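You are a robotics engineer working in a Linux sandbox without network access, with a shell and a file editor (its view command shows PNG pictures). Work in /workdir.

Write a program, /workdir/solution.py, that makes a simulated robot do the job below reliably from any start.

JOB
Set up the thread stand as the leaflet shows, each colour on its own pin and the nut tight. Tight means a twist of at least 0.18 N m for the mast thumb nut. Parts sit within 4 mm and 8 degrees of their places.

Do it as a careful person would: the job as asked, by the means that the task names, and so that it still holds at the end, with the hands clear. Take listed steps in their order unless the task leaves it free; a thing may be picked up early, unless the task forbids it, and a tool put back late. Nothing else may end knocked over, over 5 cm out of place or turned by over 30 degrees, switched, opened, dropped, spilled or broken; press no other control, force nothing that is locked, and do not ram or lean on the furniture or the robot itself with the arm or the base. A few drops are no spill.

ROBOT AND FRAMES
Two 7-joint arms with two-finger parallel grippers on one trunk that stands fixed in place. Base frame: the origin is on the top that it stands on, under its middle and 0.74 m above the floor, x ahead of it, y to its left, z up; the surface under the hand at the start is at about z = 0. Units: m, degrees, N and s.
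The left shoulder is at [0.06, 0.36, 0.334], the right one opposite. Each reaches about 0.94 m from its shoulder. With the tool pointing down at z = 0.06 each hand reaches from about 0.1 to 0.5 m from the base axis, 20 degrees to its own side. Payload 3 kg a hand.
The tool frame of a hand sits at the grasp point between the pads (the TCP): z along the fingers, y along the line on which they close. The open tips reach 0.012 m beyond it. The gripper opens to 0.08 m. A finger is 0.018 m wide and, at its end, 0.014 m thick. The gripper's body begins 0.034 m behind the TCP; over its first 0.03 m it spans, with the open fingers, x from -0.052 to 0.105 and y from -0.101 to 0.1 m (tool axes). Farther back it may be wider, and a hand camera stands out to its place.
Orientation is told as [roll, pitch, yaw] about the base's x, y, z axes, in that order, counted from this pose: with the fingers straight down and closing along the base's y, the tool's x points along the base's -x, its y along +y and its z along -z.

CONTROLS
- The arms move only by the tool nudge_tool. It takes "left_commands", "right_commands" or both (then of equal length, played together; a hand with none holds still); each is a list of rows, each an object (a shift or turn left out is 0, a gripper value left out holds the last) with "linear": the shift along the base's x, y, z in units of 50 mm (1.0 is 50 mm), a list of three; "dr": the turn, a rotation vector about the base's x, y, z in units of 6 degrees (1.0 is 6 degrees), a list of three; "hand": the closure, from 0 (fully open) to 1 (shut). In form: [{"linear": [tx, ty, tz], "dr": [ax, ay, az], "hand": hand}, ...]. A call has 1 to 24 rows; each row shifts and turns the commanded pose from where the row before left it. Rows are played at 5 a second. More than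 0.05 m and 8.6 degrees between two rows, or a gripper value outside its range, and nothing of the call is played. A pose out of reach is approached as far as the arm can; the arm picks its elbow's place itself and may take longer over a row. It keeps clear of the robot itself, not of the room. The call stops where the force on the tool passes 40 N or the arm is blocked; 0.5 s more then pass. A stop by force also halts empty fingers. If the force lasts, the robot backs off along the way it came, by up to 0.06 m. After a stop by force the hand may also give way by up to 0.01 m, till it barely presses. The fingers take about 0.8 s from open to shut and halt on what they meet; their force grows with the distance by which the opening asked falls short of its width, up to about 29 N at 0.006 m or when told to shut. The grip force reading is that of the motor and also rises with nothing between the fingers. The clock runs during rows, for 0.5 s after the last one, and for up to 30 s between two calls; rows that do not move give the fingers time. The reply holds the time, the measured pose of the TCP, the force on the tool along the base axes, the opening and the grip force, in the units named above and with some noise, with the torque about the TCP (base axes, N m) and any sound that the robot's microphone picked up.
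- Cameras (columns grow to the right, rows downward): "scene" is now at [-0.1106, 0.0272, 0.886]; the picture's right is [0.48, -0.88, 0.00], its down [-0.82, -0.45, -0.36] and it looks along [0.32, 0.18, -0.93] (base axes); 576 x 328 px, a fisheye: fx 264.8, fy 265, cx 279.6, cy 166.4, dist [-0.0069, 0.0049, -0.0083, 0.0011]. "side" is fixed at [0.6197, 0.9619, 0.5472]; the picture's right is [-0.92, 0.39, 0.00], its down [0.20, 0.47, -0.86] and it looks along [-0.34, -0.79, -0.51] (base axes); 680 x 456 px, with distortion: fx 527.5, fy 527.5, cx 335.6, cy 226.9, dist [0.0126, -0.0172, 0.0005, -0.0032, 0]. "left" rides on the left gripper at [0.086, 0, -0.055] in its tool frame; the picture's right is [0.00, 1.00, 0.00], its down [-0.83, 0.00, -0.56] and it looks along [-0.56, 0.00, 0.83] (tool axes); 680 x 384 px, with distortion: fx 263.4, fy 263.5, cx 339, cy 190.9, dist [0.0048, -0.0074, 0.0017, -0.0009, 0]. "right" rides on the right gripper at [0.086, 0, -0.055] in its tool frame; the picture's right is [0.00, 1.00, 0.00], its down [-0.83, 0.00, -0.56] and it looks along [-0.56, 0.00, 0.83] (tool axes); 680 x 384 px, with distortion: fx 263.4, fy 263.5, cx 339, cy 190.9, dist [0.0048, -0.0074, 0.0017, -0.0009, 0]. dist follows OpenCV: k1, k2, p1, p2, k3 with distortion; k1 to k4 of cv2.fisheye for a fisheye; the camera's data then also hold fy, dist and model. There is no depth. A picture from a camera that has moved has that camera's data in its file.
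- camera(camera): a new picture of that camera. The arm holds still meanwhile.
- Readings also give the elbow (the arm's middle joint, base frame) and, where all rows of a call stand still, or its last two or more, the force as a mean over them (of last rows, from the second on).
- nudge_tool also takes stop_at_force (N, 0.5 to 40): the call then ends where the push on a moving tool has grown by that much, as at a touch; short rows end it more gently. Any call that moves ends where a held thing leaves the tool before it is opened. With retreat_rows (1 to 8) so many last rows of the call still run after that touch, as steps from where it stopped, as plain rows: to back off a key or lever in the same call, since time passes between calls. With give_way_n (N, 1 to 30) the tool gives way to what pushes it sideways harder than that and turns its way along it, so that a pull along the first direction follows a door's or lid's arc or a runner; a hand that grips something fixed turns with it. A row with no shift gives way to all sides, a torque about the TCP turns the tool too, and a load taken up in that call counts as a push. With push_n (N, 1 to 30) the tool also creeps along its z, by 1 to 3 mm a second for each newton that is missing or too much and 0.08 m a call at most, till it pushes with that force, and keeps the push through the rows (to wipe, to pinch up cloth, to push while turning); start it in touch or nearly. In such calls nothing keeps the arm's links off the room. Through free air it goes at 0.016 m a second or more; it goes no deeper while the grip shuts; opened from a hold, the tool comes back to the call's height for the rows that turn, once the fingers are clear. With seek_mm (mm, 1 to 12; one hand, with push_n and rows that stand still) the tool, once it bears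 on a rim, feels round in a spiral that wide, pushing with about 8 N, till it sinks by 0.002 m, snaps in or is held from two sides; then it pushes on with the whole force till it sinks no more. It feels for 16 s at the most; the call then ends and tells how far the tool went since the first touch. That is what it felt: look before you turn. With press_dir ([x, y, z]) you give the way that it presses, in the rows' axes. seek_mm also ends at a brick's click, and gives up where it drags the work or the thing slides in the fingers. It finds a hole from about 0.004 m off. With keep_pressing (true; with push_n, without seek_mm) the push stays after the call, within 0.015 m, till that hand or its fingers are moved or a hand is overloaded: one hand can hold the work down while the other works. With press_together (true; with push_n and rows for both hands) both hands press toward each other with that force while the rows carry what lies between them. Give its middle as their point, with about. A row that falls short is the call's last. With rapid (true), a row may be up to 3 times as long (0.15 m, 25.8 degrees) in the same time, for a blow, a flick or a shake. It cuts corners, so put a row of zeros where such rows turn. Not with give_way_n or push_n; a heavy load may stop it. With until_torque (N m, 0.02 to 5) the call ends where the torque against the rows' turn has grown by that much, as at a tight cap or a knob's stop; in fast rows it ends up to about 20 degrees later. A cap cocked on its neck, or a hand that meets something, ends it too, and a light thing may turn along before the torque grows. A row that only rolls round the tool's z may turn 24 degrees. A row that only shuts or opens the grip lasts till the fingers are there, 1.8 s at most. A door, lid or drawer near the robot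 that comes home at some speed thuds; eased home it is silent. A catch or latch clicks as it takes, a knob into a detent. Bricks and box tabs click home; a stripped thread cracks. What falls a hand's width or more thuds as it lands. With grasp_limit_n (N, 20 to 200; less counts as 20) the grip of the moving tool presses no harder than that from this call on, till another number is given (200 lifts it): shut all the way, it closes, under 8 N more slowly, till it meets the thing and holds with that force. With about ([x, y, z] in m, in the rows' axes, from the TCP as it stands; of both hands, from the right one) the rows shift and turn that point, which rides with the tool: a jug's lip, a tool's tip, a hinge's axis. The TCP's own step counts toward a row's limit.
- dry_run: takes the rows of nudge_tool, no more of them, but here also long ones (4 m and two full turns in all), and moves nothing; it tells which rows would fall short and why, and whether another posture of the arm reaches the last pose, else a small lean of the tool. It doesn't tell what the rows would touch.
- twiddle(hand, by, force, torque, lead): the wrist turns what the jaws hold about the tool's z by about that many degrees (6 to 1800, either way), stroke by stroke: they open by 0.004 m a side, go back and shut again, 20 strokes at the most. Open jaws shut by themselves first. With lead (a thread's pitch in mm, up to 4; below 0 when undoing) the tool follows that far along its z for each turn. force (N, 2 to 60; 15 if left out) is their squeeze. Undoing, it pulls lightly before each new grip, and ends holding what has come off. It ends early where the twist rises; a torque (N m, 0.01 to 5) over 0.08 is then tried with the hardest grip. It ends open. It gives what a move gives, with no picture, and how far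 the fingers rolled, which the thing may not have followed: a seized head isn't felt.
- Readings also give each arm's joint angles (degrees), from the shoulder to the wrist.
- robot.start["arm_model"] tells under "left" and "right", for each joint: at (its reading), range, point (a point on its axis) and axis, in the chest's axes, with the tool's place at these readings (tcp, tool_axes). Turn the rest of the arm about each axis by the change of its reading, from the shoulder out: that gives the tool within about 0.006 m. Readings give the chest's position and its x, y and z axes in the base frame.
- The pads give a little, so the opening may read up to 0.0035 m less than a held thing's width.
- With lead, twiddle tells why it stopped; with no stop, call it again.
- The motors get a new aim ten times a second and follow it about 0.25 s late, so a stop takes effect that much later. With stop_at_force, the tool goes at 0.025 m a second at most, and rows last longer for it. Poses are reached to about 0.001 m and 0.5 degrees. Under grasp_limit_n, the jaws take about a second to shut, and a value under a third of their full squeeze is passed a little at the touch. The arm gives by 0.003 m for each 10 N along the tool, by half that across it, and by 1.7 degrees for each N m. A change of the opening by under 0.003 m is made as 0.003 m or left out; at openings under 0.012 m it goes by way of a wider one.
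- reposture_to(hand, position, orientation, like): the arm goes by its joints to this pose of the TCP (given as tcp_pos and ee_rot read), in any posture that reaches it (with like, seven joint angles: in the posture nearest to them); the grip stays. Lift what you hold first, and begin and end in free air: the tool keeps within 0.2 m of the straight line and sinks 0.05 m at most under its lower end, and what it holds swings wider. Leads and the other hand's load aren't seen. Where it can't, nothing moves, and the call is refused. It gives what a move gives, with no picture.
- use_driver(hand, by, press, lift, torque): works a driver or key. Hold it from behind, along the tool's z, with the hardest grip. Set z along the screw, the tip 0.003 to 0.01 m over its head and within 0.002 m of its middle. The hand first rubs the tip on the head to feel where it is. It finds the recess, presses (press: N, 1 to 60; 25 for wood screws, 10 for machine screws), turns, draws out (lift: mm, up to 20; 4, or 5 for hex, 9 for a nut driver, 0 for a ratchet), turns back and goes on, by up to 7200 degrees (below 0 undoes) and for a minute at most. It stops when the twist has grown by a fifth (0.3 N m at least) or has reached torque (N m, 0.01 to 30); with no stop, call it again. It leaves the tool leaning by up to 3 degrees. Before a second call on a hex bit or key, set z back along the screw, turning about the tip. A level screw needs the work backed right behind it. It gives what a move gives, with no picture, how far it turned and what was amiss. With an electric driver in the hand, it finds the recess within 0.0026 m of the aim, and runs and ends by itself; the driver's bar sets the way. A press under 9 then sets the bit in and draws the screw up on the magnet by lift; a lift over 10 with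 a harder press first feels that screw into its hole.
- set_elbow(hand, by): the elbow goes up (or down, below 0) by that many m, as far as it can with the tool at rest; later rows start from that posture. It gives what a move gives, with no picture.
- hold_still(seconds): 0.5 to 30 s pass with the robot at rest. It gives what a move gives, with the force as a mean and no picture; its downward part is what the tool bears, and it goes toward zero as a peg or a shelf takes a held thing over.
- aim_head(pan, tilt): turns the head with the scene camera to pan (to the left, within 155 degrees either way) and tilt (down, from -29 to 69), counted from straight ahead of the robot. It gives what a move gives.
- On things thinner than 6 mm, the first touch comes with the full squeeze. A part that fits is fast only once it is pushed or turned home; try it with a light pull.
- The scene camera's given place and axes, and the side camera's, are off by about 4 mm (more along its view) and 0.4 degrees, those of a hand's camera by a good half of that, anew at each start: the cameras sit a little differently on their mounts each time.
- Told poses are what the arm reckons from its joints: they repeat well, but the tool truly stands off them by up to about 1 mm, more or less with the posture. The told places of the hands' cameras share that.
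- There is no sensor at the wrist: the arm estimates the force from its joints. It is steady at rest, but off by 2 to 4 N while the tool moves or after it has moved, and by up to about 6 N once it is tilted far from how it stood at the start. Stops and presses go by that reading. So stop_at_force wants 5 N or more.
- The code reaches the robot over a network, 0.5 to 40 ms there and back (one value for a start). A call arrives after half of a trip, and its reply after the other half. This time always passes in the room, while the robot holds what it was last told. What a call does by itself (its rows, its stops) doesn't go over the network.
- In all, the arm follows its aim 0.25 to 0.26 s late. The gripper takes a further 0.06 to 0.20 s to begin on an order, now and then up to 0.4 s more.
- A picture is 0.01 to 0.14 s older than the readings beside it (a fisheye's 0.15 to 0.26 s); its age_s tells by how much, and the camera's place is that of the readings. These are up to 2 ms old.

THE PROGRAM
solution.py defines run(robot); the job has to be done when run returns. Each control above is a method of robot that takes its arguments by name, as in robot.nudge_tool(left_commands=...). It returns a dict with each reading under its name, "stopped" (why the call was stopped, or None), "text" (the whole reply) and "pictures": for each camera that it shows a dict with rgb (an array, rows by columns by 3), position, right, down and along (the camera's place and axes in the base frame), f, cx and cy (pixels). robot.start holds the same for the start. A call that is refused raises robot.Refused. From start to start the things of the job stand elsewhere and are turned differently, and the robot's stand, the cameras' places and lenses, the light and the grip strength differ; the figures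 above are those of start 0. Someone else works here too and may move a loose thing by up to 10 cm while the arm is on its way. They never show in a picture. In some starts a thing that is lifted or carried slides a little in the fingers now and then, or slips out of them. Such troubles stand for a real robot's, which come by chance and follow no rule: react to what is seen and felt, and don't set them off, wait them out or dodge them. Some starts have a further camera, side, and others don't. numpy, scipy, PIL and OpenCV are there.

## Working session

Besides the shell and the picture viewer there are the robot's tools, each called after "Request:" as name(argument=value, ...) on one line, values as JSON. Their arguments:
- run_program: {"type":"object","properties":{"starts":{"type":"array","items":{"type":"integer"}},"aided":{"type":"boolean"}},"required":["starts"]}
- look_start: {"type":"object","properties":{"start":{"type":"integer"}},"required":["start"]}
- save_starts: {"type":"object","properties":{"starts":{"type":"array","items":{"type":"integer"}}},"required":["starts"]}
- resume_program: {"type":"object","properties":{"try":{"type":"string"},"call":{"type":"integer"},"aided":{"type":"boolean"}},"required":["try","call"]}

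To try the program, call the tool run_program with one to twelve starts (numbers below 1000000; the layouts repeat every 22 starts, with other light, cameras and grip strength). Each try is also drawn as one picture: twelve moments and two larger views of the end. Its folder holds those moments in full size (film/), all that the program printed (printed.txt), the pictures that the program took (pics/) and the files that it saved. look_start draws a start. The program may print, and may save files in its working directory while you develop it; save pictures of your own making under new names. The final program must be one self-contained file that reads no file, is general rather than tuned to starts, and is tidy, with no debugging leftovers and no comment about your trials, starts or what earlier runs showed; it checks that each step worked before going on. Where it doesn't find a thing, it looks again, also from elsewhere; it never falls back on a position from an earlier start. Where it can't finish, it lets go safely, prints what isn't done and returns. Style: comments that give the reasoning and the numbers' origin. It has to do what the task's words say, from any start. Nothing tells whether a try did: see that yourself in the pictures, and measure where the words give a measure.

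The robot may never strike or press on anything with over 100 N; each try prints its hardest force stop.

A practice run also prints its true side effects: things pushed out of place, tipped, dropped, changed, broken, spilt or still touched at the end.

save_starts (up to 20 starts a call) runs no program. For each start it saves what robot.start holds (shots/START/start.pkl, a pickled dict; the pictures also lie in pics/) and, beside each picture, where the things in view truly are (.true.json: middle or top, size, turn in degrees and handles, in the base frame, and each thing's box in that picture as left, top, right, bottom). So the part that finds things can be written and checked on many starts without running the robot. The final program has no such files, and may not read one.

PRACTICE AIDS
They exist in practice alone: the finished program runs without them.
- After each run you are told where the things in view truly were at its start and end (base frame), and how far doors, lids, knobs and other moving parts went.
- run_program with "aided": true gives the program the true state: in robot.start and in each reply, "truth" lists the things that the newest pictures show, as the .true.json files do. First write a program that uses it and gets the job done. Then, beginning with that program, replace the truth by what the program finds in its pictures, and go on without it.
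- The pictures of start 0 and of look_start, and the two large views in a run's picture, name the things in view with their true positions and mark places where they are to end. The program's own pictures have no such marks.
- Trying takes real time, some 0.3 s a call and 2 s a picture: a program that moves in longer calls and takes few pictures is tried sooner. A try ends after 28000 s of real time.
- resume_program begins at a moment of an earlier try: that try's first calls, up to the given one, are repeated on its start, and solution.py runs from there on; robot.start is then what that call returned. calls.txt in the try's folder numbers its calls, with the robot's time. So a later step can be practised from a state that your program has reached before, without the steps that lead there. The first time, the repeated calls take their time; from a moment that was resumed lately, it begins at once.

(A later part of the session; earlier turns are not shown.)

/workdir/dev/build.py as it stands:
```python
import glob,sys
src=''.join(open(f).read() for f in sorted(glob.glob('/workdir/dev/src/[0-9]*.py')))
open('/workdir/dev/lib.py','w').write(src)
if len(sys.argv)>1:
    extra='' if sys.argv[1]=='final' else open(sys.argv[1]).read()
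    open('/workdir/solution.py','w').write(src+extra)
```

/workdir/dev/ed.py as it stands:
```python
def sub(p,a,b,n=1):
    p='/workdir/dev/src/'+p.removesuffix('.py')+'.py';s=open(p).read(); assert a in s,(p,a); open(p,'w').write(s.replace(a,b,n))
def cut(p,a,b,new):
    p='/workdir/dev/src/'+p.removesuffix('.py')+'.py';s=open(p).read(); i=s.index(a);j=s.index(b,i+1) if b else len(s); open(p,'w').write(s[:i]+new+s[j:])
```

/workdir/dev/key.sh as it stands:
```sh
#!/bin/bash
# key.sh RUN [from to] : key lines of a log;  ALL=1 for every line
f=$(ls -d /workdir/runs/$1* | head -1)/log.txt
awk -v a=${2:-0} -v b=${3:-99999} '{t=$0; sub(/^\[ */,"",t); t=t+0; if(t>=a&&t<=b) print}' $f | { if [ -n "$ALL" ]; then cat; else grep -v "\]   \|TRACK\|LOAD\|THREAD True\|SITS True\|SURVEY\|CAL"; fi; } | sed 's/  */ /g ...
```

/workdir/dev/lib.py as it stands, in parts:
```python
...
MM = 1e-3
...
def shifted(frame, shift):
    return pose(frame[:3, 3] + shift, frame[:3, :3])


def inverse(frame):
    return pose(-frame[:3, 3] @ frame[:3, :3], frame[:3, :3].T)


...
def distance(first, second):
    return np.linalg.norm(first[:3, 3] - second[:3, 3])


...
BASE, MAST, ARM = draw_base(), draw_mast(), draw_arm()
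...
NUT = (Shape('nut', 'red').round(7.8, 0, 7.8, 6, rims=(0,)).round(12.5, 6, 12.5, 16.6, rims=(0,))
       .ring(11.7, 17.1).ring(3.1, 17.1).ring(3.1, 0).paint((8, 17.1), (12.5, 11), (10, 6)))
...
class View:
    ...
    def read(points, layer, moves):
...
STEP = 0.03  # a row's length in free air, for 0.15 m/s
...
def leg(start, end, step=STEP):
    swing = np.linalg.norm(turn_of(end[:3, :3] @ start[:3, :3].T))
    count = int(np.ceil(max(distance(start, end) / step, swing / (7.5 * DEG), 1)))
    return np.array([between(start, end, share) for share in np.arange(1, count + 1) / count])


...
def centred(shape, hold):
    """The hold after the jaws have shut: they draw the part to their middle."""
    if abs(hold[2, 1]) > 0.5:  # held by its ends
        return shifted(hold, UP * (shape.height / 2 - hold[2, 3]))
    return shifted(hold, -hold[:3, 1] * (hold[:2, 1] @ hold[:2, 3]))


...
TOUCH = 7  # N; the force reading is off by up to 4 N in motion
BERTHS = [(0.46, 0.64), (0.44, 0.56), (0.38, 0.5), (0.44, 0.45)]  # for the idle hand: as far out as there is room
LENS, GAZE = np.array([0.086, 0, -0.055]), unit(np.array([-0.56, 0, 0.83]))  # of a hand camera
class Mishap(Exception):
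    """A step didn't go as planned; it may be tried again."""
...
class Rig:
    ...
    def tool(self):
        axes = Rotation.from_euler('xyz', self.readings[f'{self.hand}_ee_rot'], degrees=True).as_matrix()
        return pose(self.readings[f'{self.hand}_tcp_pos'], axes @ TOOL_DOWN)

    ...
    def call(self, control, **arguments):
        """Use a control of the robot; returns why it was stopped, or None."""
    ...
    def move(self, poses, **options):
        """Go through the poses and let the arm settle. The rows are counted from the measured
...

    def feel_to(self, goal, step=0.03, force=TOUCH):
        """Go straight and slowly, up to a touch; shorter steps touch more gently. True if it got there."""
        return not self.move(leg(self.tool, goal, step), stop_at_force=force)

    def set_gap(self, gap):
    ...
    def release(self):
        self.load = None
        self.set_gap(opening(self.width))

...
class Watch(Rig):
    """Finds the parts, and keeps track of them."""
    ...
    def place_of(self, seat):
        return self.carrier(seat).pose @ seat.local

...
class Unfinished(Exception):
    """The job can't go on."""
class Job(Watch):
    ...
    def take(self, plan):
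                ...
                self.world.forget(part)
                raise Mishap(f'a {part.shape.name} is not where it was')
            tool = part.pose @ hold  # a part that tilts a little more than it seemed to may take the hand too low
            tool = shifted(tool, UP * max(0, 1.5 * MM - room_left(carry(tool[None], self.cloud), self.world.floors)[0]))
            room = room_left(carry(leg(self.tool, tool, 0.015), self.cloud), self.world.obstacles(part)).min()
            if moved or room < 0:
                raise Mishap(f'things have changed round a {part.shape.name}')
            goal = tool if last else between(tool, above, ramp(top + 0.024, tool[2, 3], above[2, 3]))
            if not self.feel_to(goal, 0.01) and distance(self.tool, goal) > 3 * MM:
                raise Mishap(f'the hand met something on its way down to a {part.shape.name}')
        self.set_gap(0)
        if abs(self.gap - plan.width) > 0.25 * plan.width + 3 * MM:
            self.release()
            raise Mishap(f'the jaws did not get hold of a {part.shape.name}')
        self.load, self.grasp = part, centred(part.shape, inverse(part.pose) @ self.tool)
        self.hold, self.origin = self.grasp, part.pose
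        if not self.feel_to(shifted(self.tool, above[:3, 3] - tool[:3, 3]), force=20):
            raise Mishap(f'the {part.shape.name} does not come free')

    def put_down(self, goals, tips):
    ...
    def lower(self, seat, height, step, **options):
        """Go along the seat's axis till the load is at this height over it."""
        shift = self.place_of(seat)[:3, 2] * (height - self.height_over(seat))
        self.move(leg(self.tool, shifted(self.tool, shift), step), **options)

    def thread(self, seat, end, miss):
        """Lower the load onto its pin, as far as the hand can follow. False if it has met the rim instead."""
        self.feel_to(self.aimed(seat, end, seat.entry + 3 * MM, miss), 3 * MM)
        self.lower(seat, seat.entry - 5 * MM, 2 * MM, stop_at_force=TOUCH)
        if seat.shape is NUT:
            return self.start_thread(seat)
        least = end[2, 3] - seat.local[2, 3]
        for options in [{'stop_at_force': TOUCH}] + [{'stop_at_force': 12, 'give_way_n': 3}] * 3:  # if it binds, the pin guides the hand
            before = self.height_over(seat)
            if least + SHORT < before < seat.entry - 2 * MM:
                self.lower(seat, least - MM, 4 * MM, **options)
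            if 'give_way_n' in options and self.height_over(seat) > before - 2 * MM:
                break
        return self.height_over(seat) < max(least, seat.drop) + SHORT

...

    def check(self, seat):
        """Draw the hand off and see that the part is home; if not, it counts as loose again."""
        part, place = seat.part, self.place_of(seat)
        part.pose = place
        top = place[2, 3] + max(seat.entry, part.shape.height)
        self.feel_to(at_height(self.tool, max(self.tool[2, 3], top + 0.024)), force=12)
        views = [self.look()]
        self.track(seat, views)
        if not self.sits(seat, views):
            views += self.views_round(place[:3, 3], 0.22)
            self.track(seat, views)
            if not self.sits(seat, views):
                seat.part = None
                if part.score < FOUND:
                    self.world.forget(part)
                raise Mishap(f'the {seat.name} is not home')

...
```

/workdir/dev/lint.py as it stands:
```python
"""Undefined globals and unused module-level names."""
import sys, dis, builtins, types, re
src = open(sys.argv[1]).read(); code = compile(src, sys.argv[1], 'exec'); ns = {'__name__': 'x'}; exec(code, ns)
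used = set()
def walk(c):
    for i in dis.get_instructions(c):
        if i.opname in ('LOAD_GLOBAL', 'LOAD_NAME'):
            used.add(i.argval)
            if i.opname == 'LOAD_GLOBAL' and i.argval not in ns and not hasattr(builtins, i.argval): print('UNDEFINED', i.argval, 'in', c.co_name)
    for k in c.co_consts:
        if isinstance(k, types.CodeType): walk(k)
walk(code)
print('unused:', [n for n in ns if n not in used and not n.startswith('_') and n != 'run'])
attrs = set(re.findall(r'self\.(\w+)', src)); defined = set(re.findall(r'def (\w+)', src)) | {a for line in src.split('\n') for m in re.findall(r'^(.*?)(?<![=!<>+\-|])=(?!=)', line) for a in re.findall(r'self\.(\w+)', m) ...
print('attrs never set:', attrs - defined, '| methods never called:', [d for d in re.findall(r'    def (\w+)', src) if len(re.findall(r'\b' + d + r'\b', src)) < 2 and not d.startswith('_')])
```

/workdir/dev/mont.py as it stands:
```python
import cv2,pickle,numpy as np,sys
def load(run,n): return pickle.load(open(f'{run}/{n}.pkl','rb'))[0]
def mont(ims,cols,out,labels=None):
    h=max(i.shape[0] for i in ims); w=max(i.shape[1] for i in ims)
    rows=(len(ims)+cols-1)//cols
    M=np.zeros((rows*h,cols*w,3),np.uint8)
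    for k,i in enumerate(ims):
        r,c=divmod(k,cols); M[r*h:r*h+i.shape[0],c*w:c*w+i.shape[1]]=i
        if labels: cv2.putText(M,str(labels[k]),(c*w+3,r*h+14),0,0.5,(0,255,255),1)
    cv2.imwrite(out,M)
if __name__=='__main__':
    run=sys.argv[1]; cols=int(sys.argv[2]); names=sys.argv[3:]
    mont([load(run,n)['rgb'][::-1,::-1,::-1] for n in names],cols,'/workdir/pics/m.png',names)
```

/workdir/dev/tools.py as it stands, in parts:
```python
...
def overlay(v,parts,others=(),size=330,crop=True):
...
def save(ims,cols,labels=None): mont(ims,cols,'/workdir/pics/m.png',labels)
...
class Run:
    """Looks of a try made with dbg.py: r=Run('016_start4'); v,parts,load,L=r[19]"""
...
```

```bash
cd /workdir/dev; export OMP_NUM_THREADS=1; grep -n "feel_to(.*, *[0-9]" src/*.py | cut -c1-170; python3 - <<'EOF'
from ed import *
sub('8_rig','''    def feel_to(self, goal, step=0.03, force=TOUCH):
        """Go straight and slowly, up to a touch; shorter steps touch more gently. True if it got there."""
        return not self.move(leg(self.tool, goal, step), stop_at_force=force)
''','''    def feel_to(self, goal, step=STEP, force=TOUCH):
        """Go straight and slowly, up to a touch. True if it got there."""
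        if goal[2, 3] < self.tool[2, 3] - 5 * MM:
            step = min(step, GENTLE)
        return not self.move(leg(self.tool, goal, step), stop_at_force=force)
''')
sub('8_rig','''BERTHS =''','''GENTLE = 3 * MM  # a row's length on the way down: the blow at a touch grows with the speed
BERTHS =''')
sub('9b_job','self.feel_to(goal, 0.01)','self.feel_to(goal)')
sub('9b_job','miss), 3 * MM)','miss))')
sub('9b_job','self.lower(seat, least - MM, 4 * MM, **options)','self.lower(seat, least - MM, GENTLE, **options)')
sub('9b_job','''        self.load, self.grasp = part, centred(part.shape, inverse(part.pose) @ self.tool)
        self.hold, self.origin = self.grasp, part.pose
        if not self.feel_to(shifted(self.tool, above[:3, 3] - tool[:3, 3]), force=20):
            raise Mishap(f'the {part.shape.name} does not come free')
''','''        self.grasp = self.hold = centred(part.shape, inverse(part.pose) @ self.tool)
        if part.shape is NUT and distance(part.pose, self.place_of(self.seats[-1])) < self.seats[-1].entry:
            self.unscrew()
        self.load, self.origin = part, part.pose
        if not self.feel_to(shifted(self.tool, above[:3, 3] - tool[:3, 3]), force=20):
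            self.feel_to(tool)
            self.release()
            raise Mishap(f'the {part.shape.name} does not come free')
''')
sub('9b_job','''    def check(self, seat):''','''    def unscrew(self):
        """A nut that has stuck short of its seat is taken off, to be started anew."""
        self.tight = False
        for _ in range(5):
            self.call('twiddle', hand=self.hand, by=-1800, lead=-1.0, force=40)
            if self.gap < self.width + 3 * MM:  # the jaws stay shut on what has come off
                return
        raise Unfinished('the nut has stuck on its thread')

    def check(self, seat):''')
EOF
python3 build.py; python3 lint.py lib.py; ls ../runs/036_start132; grep -n "twiddle" ../runs/036_start132/calls.txt; cat > /tmp/x.py <<'EOF'

exec(open('/workdir/dev/dbg.py').read())
_s0=Watch.sits;_once=[1]
def sits(s,seat,views):
    r=_s0(s,seat,views)
    if seat.shape is NUT and len(_once)<3: _once.append(1);return False
    return r
Watch.sits=sits
EOF
cat dbg.py > /tmp/x2.py; tail -n +3 /tmp/x.py >> /tmp/x2.py; python3 build.py /tmp/x2.py
```

```text
src/9a_watch.py:156:            self.feel_to(pose([min(self.tool[0, 3], 0.5), self.tool[1, 3], 0.29], self.tool[:3, :3]))
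src/9b_job.py:194:            if not self.feel_to(goal, 0.01) and distance(self.tool, goal) > 3 * MM:
src/9b_job.py:202:        if not self.feel_to(shifted(self.tool, above[:3, 3] - tool[:3, 3]), force=20):
src/9b_job.py:214:        self.feel_to(shifted(tool, -UP * 2 * MM), 2 * MM)
src/9b_job.py:232:        self.feel_to(asides[np.minimum(room, 0.01).argmax()])
src/9b_job.py:245:            if not self.feel_to(at_height(hover, max(hover[2, 3], self.tool[2, 3]))) or not self.feel_to(hover):
src/9b_job.py:262:        self.feel_to(self.aimed(seat, end, seat.entry + 3 * MM, miss), 3 * MM)
src/9b_job.py:321:        self.feel_to(pose(place[:3, 3] + height * place[:3, 2], self.tool[:3, :3]))
src/9b_job.py:335:        self.feel_to(at_height(self.tool, max(self.tool[2, 3], top + 0.024)), force=12)
unused: ['heading']
attrs never set: set() | methods never called: []
calls.txt
film
film.png
log.txt
looks.pkl
pics
postures.pkl
printed.txt
solution.py
603:603 1090.7 s twiddle
604:604 1155.2 s twiddle
605:605 1192.0 s twiddle
```

Request:
run_program(starts=[133,134])

```text
start 133: the program ran to its end; ended at 2487 s after 1351 calls; force stops 1, the hardest at 63 N; side effects: none; picture: runs/037_start133/film.png
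truly, at the start (base frame, m): thread stand base middle [0.355, 0.05, 0.045], turned -90.0 degrees; cone pad middle [0.181, -0.103, 0.005], turned -123.0 degrees; cone holder middle [0.42, -0.11, 0.033], turned -90.0 degrees; overlock cone middle [0.463, 0.315, 0.067], turned 6.0 degrees; cone pad middle [0.341, -0.293, 0.013], turned -30.0 degrees; cone holder middle [0.404, -0.207, 0.033], turned -142.0 degrees; overlock cone middle [0.183, 0.302, 0.059], turned -6.0 degrees; cone pad middle [0.181, -0.28, 0.005], turned 57.0 degrees; cone holder middle [0.415, -0.285, 0.033], turned -90.0 degrees; overlock cone middle [0.26, 0.238, 0.067], turned -92.0 degrees; cone pad middle [0.321, -0.14, 0.013], turned 153.0 degrees; cone holder middle [0.485, -0.102, 0.033], turned -111.0 degrees; overlock cone middle [0.374, 0.231, 0.067], turned -3.0 degrees; square mast middle [0.483, -0.245, 0.118], turned -90.0 degrees; thread guide arm middle [0.323, 0.424, 0.018], turned -2.0 degrees; thread guide arm middle [0.324, 0.474, 0.018], turned -2.0 degrees
truly, at the end (base frame, m): thread stand base middle [0.354, 0.054, 0.045], turned -89.0 degrees; cone pad middle [0.297, -0.004, 0.019], turned -88.0 degrees; cone holder middle [0.297, -0.005, 0.049], turned -48.0 degrees; overlock cone middle [0.463, 0.315, 0.067], turned 6.0 degrees; cone pad middle [0.411, 0.113, 0.019], turned 119.0 degrees; cone holder middle [0.294, 0.111, 0.049], turned -101.0 degrees; overlock cone middle [0.183, 0.302, 0.059], turned -6.0 degrees; cone pad middle [0.413, -0.001, 0.019], turned 40.0 degrees; cone holder middle [0.413, -0.002, 0.049], turned -14.0 degrees; overlock cone middle [0.26, 0.238, 0.067], turned -92.0 degrees; cone pad middle [0.294, 0.11, 0.019], turned -177.0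 degrees; cone holder middle [0.41, 0.113, 0.049], turned -81.0 degrees; overlock cone middle [0.374, 0.231, 0.067], turned -3.0 degrees; square mast middle [0.39, -0.072, 0.131], turned 2.0 degrees; thread guide arm middle [0.323, 0.424, 0.018], turned -2.0 degrees; thread guide arm middle [0.324, 0.474, 0.018], turned -2.0 degrees
[ 132.4   54 c96 p28] survey 18 parts
[ 650.7  110 c324 p69] Once more: a mast is not where it was.
[ 661.7  111 c332 p70] A picture is left out: the right arm was stopped: stopped (right hand): the force on the tool passed its limit at 63 N (the readings are from after the stop); the commanded pose is now the measured one
[ 705.8  124 c352 p74] Once more: the base is not where it was.
[ 711.7  125 c356 p75] Once more: the seat of the mast has moved.
[ 722.3  125 c363 p76] Once more: the mast met something over its seat.
[ 728.5  125 c367 p76] Elsewhere: the mast has slipped out of the fingers.
[ 949.2  962 c520 p133] Once more: no way is found to take a mast.
[1064.7 1470 c577 p154] Once more: no way is found to take a mast.
[1246.2 2288 c678 p193] Once more: no way is found to take a mast.
[1397.2 2801 c740 p215] Once more: a mast is not where it was.
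[1478.2 3254 c794 p236] Once more: no way is found to take a mast.
[1597.4 3693 c852 p257] Once more: no way is found to take a mast.
[1780.8 4462 c953 p296] Once more: no way is found to take a mast.
[1956.3 5318 c1052 p335] Once more: no way is found to take a mast.
[1991.6 5318 c1055 p335] A picture is left out: the right arm finds no way there
[1993.1 5318 c1057 p336] A picture is left out: the right arm finds no way there
[2035.7 5641 c1105 p354] Once more: no way is found to take a mast.
solution.py:467: RuntimeWarning: invalid value encountered in divide
  return values.sum(axis=0, dtype=float) / np.maximum(inside.sum(axis=0), 0.7 * len(points))
[2148.3 6145 c1163 p375] Once more: no way is found to take a mast.
[2266.8 6608 c1222 p396] Once more: no way is found to take a mast.
[2452.2 7434 c1326 p435] Stopping: a mast was not found.
[2487.4 7434 c1329 p435] Not done: mast, black cone, white cone, green cone, khaki cone, lower guide arm, spacer, upper guide arm, nut, tightening the nut.
[2487.4 7434 c1329 p435] END

start 134: the program ran to its end; ended at 2415 s after 1361 calls; force stops 0; side effects: none; picture: runs/037_start134/film.png
truly, at the start (base frame, m): thread stand base middle [0.355, -0.05, 0.045], turned -90.0 degrees; cone pad middle [0.253, -0.212, 0.013], turned -90.0 degrees; cone holder middle [0.479, -0.395, 0.033], turned 156.0 degrees; overlock cone middle [0.446, 0.107, 0.067], turned 6.0 degrees; cone pad middle [0.232, -0.3, 0.013], turned 135.0 degrees; cone holder middle [0.415, -0.29, 0.033], turned -90.0 degrees; overlock cone middle [0.185, 0.22, 0.059], turned 143.0 degrees; cone pad middle [0.222, -0.39, 0.013], turned 88.0 degrees; cone holder middle [0.387, -0.358, 0.033], turned 87.0 degrees; overlock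 cone middle [0.246, 0.126, 0.067], turned -11.0 degrees; cone pad middle [0.339, -0.243, 0.013], turned -3.0 degrees; cone holder middle [0.469, -0.195, 0.033], turned -162.0 degrees; overlock cone middle [0.383, 0.193, 0.067], turned 89.0 degrees; square mast middle [0.483, -0.345, 0.118], turned -90.0 degrees; thread guide arm middle [0.32, 0.31, 0.018], turned 0.0 degrees; thread guide arm middle [0.32, 0.36, 0.018], turned 0.0 degrees
truly, at the end (base frame, m): thread stand base middle [0.355, -0.05, 0.045], turned -90.0 degrees; cone pad middle [0.297, 0.009, 0.019], turned -90.0 degrees; cone holder middle [0.414, -0.107, 0.049], turned -153.0 degrees; overlock cone middle [0.413, 0.008, 0.083], turned -5.0 degrees; cone pad middle [0.413, 0.008, 0.019], turned 3.0 degrees; cone holder middle [0.297, 0.009, 0.049], turned -40.0 degrees; overlock cone middle [0.415, -0.106, 0.083], turned -161.0 degrees; cone pad middle [0.414, -0.108, 0.019], turned 57.0 degrees; cone holder middle [0.297, -0.107, 0.049], turned 138.0 degrees; overlock cone middle [0.298, 0.008, 0.083], turned -21.0 degrees; cone pad middle [0.298, -0.107, 0.019], turned -3.0 degrees; cone holder middle [0.413, 0.007, 0.049], turned -142.0 degrees; overlock cone middle [0.298, -0.108, 0.083], turned -21.0 degrees; square mast middle [0.377, -0.115, 0.066], turned -154.0 degrees; thread guide arm middle [0.4, -0.18, 0.074], turned -155.0 degrees; thread guide arm middle [0.408, -0.202, 0.077], turned 13.0 degrees
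.9  163 c522 p106] Once more: the lower guide arm does not go on.
[1023.7  164 c533 p108] The lower guide arm has met the rim of its seat.
[1036.2  164 c542 p109] The lower guide arm has met the rim of its seat.
[1044.5  164 c548 p110] The lower guide arm has met the rim of its seat.
[1057.1  165 c557 p111] The lower guide arm has met the rim of its seat.
[1065.4  165 c563 p112] The lower guide arm has met the rim of its seat.
[1073.1  165 c569 p113] The lower guide arm has met the rim of its seat.
[1080.8  166 c575 p114] The lower guide arm has met the rim of its seat.
[1082.2  166 c576 p114] Once more: the lower guide arm does not go on.
[1096.5  166 c587 p116] The lower guide arm has met the rim of its seat.
[1109.1  167 c596 p117] The lower guide arm has met the rim of its seat.
[1117.4  167 c602 p118] The lower guide arm has met the rim of its seat.
[1130.0  167 c611 p119] The lower guide arm has met the rim of its seat.
[1138.3  168 c617 p120] The lower guide arm has met the rim of its seat.
[1145.8  168 c623 p121] The lower guide arm has met the rim of its seat.
[1153.3  168 c629 p122] The lower guide arm has met the rim of its seat.
[1154.6  168 c630 p122] Once more: the lower guide arm does not go on.
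[1395.4  177 c754 p142] The nut has met the rim of its seat.
[1576.8  177 c775 p146] Once more: the nut is not home.
[1608.9  178 c787 p149] Once more: the guide arm is not where it was.
[1612.1  179 c790 p150] Once more: the guide arm is not where it was.
[1615.4  179 c793 p151] Once more: the guide arm is not where it was.
[1718.5  213 c861 p171] Once more: a nut is not where it was.
[1779.0  243 c919 p192] Once more: no way is found to take a nut.
[1816.3  254 c933 p195] Once more: no way is found to take a nut.
[1889.2  298 c991 p216] Once more: no way is found to take a nut.
[1982.1  341 c1049 p237] Once more: no way is found to take a nut.
[2030.9  352 c1063 p240] Once more: no way is found to take a nut.
[2093.6  380 c1118 p261] Once more: no way is found to take a nut.
[2129.6  390 c1131 p264] Once more: no way is found to take a nut.
[2196.9  432 c1187 p285] Once more: no way is found to take a nut.
[2286.4  459 c1245 p306] Once more: no way is found to take a nut.
[2318.8  469 c1258 p309] Once more: no way is found to take a nut.
[2382.1  503 c1312 p330] Once more: no way is found to take a nut.
[2382.1  503 c1312 p330] Stopping: the tries are used up.
[2414.5  503 c1316 p330] Not done: nut, tightening the nut.
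[2414.5  503 c1316 p330] END
```

```bash
cd /workdir/dev; ALL=1 W=210 ./key.sh 037_start133 625 730 | grep -v "hold_" | cut -c1-210
```

```text
[ 625.5 109 c310 p66] nudge r 1.1s [413.6 -2.6 186. ] [ 0.4 0. -48.6] F[ 0.3 -0.3 0.2] gap 35.5 stop_at_force=7 
[ 629.7 109 c311 p66] nudge r 4.2s [414. -3.4 140.1] [ 0.5 0.5 -48.6] F[ 1.1 -0.6 1.2] gap 35.5 stop_at_force=7 
[ 629.7 109 c312 p67] look 67
[ 629.7 109 c312 p67] LOAD 67 0.70 hold [-0. -0.5 37.7] [-0.3 -0.5 -0. ] moved [ 0.2 0.2 -0.1] 
[ 629.7 109 c312 p67] TRACK [66, 67] base [353.9 54.4 0.4] tilt 0.2 yaw 1.4 s0.85 | 
[ 631.5 109 c313 p67] nudge r 1.8s [413.5 -2.8 130.8] [ -0.1 0.2 -48.6] F[ 0.4 -2.1 -0.7] gap 35.5 stop_at_force=7 
[ 633.2 109 c314 p67] nudge r 1.7s [413.6 -2.8 123. ] [ -0.1 0.2 -48.6] F[ 0.7 -1.4 0.7] gap 35.5 stop_at_force=7 
[ 638.1 109 c315 p67] nudge r 4.9s [413.1 -2.7 63.2] [ -0.1 0.2 -48.6] F[ 0.3 -1.9 0. ] gap 35.5 stop_at_force=7 
[ 639.2 109 c316 p67] nudge r 1.1s [414.1 -2. 62.1] [ -0.1 0.2 -48.6] F[-2. -3.2 5. ] gap 35.5 stop_at_force=7 
[ 639.2 109 c316 p67] THREAD True height 0.2 entry 66
[ 640.9 109 c317 p67] nudge r 1.7s [414. -2. 62.2] [ -0.1 0.2 -48.6] F[-0.4 -1.7 -0.2] gap 47.2 
[ 643.9 109 c318 p67] nudge r 3.0s [413.9 -2.1 112. ] [ -0.1 0.2 -48.6] F[ 0.7 -1. -0.9] gap 47.2 stop_at_force=12 
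[ 643.9 109 c319 p68] look 68
[ 643.9 109 c319 p68] TRACK [68] base [353.9 54.4 0.4] tilt 0.2 yaw 1.4 s0.85 | 
[ 643.9 109 c319 p68] SITS True [68] holder [413.3 -2.3 24.3] tilt 0.2 yaw 1.4 s0.76 off [0.8 0.5 0.5] 
[ 643.9 110 c319 p68] PLAN right mast [ 482.9 -243.8 8.5] tilt 0.0 yaw -0.0 s0.89 -> mast cost 3.5
[ 645.9 110 c320 p68] nudge r 2.0s [413.8 -2.2 112.7] [ -0.1 0.2 -48.6] F[ 1.3 -1. -0.2] gap 21.5 
[ 647.5 110 c321 p68] nudge r 1.6s [414.2 -3. 172.3] [ -0.1 0.2 -48.6] F[ 0.5 -0.2 -0.7] gap 21.5 
[ 649.1 110 c322 p68] repos r 1.6s [450.5 -45.9 281. ] [ 11.8 5.5 -28. ] F[ 0.1 -0.2 -1.1] gap 21.5 dq [ -3. -15. -6. 2. 14. 6. -39.] err 2.0 rooms [245. 274. 325. 52.] 
[ 650.7 110 c323 p68] repos r 1.6s [ 482.9 -244.3 262.5] [ 0.2 -0.1 0.2] F[ 0.8 -0.5 0.7] gap 21.5 dq [-23. -6. 1. 6. -15. 7. -40.] err 0.6 rooms [209. 361. 371. 52.] 
[ 650.7 110 c324 p69] look 69
[ 650.7 110 c324 p69] >>> Once more: a mast is not where it was.
[ 652.8 110 c325 p69] nudge r 2.1s [ 482.9 -244. 262.6] [ 0.1 -0.1 0.1] F[ 0.9 -0.8 0.9] gap 80.0 
[ 654.5 110 c326 p69] repos r 1.7s [ 460.7 -110. 192.4] [-2.2 7.8 32.3] F[ 0.6 -0.5 0. ] gap 80.0 dq [ -7. 17. 24. -9. -5. 0. -11.] err 0.2 rooms [214. 345. 384. 52.] 
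[ 655.8 110 c327 p69] repos r 1.3s [429.6 -63.9 167.4] [ 5.5 21.9 39.8] F[ 0.1 -1.8 0.4] gap 80.0 dq [-12. 14. 18. -11. -3. 15. 1.] err 0.2 rooms [234. 322. 373. 52.] 
[ 657.0 110 c328 p69] repos r 1.2s [412.9 -23.6 202.9] [19.4 28.3 50.7] F[ 1.2 -0.3 0.7] gap 80.0 dq [-12. 14. 18. -11. -2. 15. 1.] err 1.8 rooms [266. 304. 367. 52.] 
[ 659.2 110 c329 p69] repos r 2.2s [ 529.1 -244.3 236.3] [ 0.1 33.9 0. ] F[-0.6 -0.7 0.4] gap 80.0 dq [-28. -1. 3. -4. -5. 9. 21.] err 2.6 rooms [274. 355. 406. 52.] 
[ 659.2 110 c330 p70] look 70
[ 660.7 111 c331 p70] repos r 1.5s [ 516.9 -221.3 207.2] [-0.6 32.7 0.6] F[-0.3 -0.6 0.1] gap 80.0 dq [ 18. -6. -15. 10. 5. -16. -2.] err 10.0 rooms [270. 467. 508. 52.] stopped (right hand): the force on the t
[ 661.7 111 c332 p70] repos r 1.0s [ 529.3 -243.7 236.1] [ 0. 33.7 -0.1] F[0.8 1. 0.4] gap 80.0 dq [-8. 3. 7. -4. -2. 6. 1.] err 1.5 rooms [275. 476. 553. 52.] 
[ 661.7 111 c332 p70] >>> A picture is left out: the right arm was stopped: stopped (right hand): the force on the tool passed its limit at 63 N (the readings are from after the stop); the commanded pose is now
[ 664.0 111 c333 p70] repos r 2.3s [ 453.6 -108.9 209.8] [-5. 34. -0.4] F[1. 1.4 0.4] gap 80.0 dq [19. -4. -5. 6. 7. -7. 11.] err 1.9 rooms [270. 411. 433. 52.] 
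[ 665.2 111 c334 p70] repos r 1.2s [347.3 -12.8 187. ] [-11. 33. -2.4] F[-0.6 0.6 0.4] gap 80.0 dq [17. -3. -3. 6. 6. -7. 12.] err 1.4 rooms [270. 267. 318. 52.] 
[ 666.6 111 c335 p70] repos r 1.4s [447.1 -70.1 174.7] [ -9.1 8.3 -36.9] F[-0.2 -1.3 1.6] gap 80.0 dq [ 4. -9. -15. 9. -4. -23. 27.] err 0.6 rooms [245. 285. 336. 52.] 
[ 667.9 111 c336 p70] repos r 1.3s [ 530.2 -140.1 221. ] [ 11.4 -0.3 -70.5] F[ 1.3 -1.4 -1.1] gap 80.0 dq [ 6. -10. -17. 9. -3. -23. 27.] err 9.4 rooms [215. 349. 389. 52.] 
[ 669.5 111 c337 p70] repos r 1.6s [ 448.1 -174.9 193.9] [ 0.1 0.1 -59.8] F[ 0.8 -1.5 -0.4] gap 80.0 dq [ 26. -7. -26. 9. 3. 9. -13.] err 2.7 rooms [189. 384. 419. 52.] 
[ 669.5 111 c338 p71] look 71
[ 669.5 123 c338 p71] PLAN right mast [ 545.7 -232.5 8.7] tilt 0.0 yaw 0.0 s0.55 -> mast cost 4.8
[ 683.5 123 c339 p71] nudge r 14.0s [ 448.2 -174.8 193.8] [ 0. 0.1 -59.8] F[ 1. -1.5 -0.3] gap 20.7 
[ 685.4 123 c340 p71] repos r 1.9s [ 557.6 -153.8 268. ] [ 14.2 -3.4 -28.8] F[-0.2 -1.2 -1.2] gap 20.7 dq [ -1. 5. -3. -14. 11. -3. -44.] err 1.6 rooms [213. 395. 422. 52.] 
[ 687.4 123 c341 p71] repos r 2.0s [ 546.1 -232.1 264.1] [ -0.1 -10.1 0. ] F[ 0.4 -0.9 -1.1] gap 20.7 dq [ -7. -5. 1. 5. -16. 3. -23.] err 3.8 rooms [222. 444. 446. 52.] 
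[ 687.4 123 c342 p72] look 72
[ 689.3 124 c343 p72] nudge r 1.9s [ 545.4 -232.2 253.2] [ -0.1 -10.1 0. ] F[-0.4 -1.5 -0.6] gap 20.7 stop_at_force=7 
[ 689.3 124 c344 p73] look 73
[ 694.1 124 c345 p73] nudge r 4.8s [ 545.7 -232.3 198.9] [ -0.1 -10.1 0. ] F[ 0.4 -2.2 -0.5] gap 20.7 stop_at_force=7 
[ 695.4 124 c346 p73] nudge r 1.3s [ 545.7 -232.3 199. ] [-0.2 -9.6 0.1] F[ 0.3 -1.2 -0.5] gap 11.3 
[ 698.9 124 c347 p73] nudge r 3.5s [ 547.1 -231.2 263.1] [-0.4 -9.8 0.4] F[-1.6 -2.2 -4.9] gap 10.5 stop_at_force=20 
[ 698.9 124 c347 p73] TOOK mast [ 546.6 -232.1 72.7] tilt 0.3 yaw 0.3 s0.52 gap 10.5 lean 10
[ 700.5 124 c348 p73] nudge r 1.6s [ 547. -231.9 338.6] [-0.2 -9.6 0. ] F[ 0.4 -1.6 -5.9] gap 10.1 
[ 702.5 124 c349 p73] repos r 2.0s [476.7 -72.6 337.5] [-0.3 -9.7 23.6] F[ 1. -1.7 -5.3] gap 11.7 dq [21. 0. -2. -0. 0. -0. -4.] err 1.5 rooms [245. 351. 336. 52.] 
[ 703.7 124 c350 p73] repos r 1.2s [355.3 54.2 340.1] [ -0.2 -10. 46.1] F[ 3.5 -2.2 -1.4] gap 14.0 dq [19. 0. 0. -0. 1. -0. -4.] err 2.3 rooms [247. 189. 231. 52.] 
[ 705.8 124 c351 p73] nudge r 2.1s [333.4 74.7 339.7] [ 0. -10.1 46. ] F[ 3.1 -2.3 0.8] gap 14.4 stop_at_force=7 
[ 705.8 124 c352 p74] look 74
[ 705.8 124 c352 p74] LOAD 74 0.31 hold [ 3. -0. 190.7] [-0.3 -7.3 -1.1] moved [-22. 0.6 2.9] 
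[ 705.8 124 c352 p74] >>> Once more: the base is not where it was.
[ 707.2 124 c353 p74] repos r 1.4s [355.9 55.4 338.7] [ 0.5 -2.7 44.7] F[ 1.9 -1. -4.2] gap 13.7 dq [ 1. 3. -4. -5. 1. 10. -3.] err 2.2 rooms [259. 174. 210. 52.] 
[ 709.3 124 c354 p74] nudge r 2.1s [336.5 76.2 340.2] [-0.1 -2.7 44.8] F[ 3.4 -1.1 -0.4] gap 13.7 stop_at_force=7 
[ 709.3 124 c355 p75] look 75
[ 709.3 125 c355 p75] LOAD 75 0.36 hold [ 20.9 -0.5 190.9] [0.1 9.7 1.4] moved [ 50.1 1.8 -14.4] 
[ 709.3 125 c355 p75] TRACK [75] base [354.1 56. 0.6] tilt 0.2 yaw 1.8 s0.85 | 
[ 711.7 125 c356 p75] nudge r 2.4s [354.8 55.5 337.6] [ 0.3 -2.6 45.3] F[ 1. -1.2 -1.3] gap 13.7 stop_at_force=7 
[ 711.7 125 c356 p75] >>> Once more: the seat of the mast has moved.
[ 712.9 125 c357 p75] repos r 1.2s [368. 69.9 338.5] [ -0.9 -19.3 48.6] F[ 1.6 -1.4 -2.7] gap 13.7 dq [ 3. -4. -3. 9. -5. -22. 1.] err 4.1 rooms [234. 187. 222. 52.] 
[ 715.1 125 c358 p75] nudge r 2.2s [346.1 90.6 339.4] [ -1. -19.9 48.7] F[ 2.9 -2.5 -0.2] gap 13.3 stop_at_force=7 
[ 715.1 125 c359 p76] look 76
[ 715.1 125 c359 p76] LOAD 76 0.35 hold [ 18.7 -1.9 187.3] [ 0.6 3.5 -3.1] moved [28. -2.9 -9.4] 
[ 715.1 125 c359 p76] TRACK [76] base [354.1 56. 0.6] tilt 0.2 yaw 1.8 s0.85 | 
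[ 717.5 125 c360 p76] nudge r 2.4s [368. 69.6 337.5] [ -0.2 -19.1 48.2] F[ 0.3 -0.3 -2.9] gap 13.3 stop_at_force=7 
[ 718.7 125 c361 p76] nudge r 1.2s [367.3 68.6 337.7] [ 0.4 -13.9 44. ] F[ 2. -1.1 -3.7] gap 13.3 stop_at_force=7 
[ 720.6 125 c362 p76] nudge r 1.9s [366.8 69.6 322.5] [ 0.2 -13.2 44. ] F[ 1.3 -0.4 0.5] gap 13.7 stop_at_force=7 stopped in row 7 (right hand): the force on the tool changed by as muc
[ 722.3 125 c363 p76] >>> Once more: the mast met something over its seat.
[ 723.5 125 c364 p76] nudge r 1.2s [367.4 69.1 336.6] [ 0.8 -12.9 44. ] F[ 0.3 -2.2 -6.3] gap 13.7 
[ 725.0 125 c365 p76] repos r 1.5s [ 437.5 -133.1 337. ] [ 1.8 -13.8 27.7] F[ 0.2 -1.9 -0.2] gap 0.0 dq [-20. -16. -4. 16. 2. 0. -8.] err 1.4 rooms [195. 241. 266. 52.] stopped (right hand): the held thing left
[ 728.5 125 c367 p76] nudge r 1.7s [ 437.5 -133. 336.9] [ 1.7 -13.8 27.7] F[ 0.3 -1.9 -0.1] gap 21.1 
[ 728.5 125 c367 p76] >>> Elsewhere: the mast has slipped out of the fingers.
```

```bash
cd /workdir/dev; export OMP_NUM_THREADS=1; cat > /tmp/a.py <<'EOF'
from tools import *
r=Run('037_start133')
ims=[]
for n in (68,69,73,74):
    v,parts,load,l=r[n];ims.append(overlay(v,[p for p in parts if p.shape in (MAST,BASE)] or parts[:1],parts,crop=False))
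save(ims,2,['68','69','73','74'])
EOF
PYTHONPATH=$PYTHONPATH:. python3 /tmp/a.py
```

```text
(no output)
```

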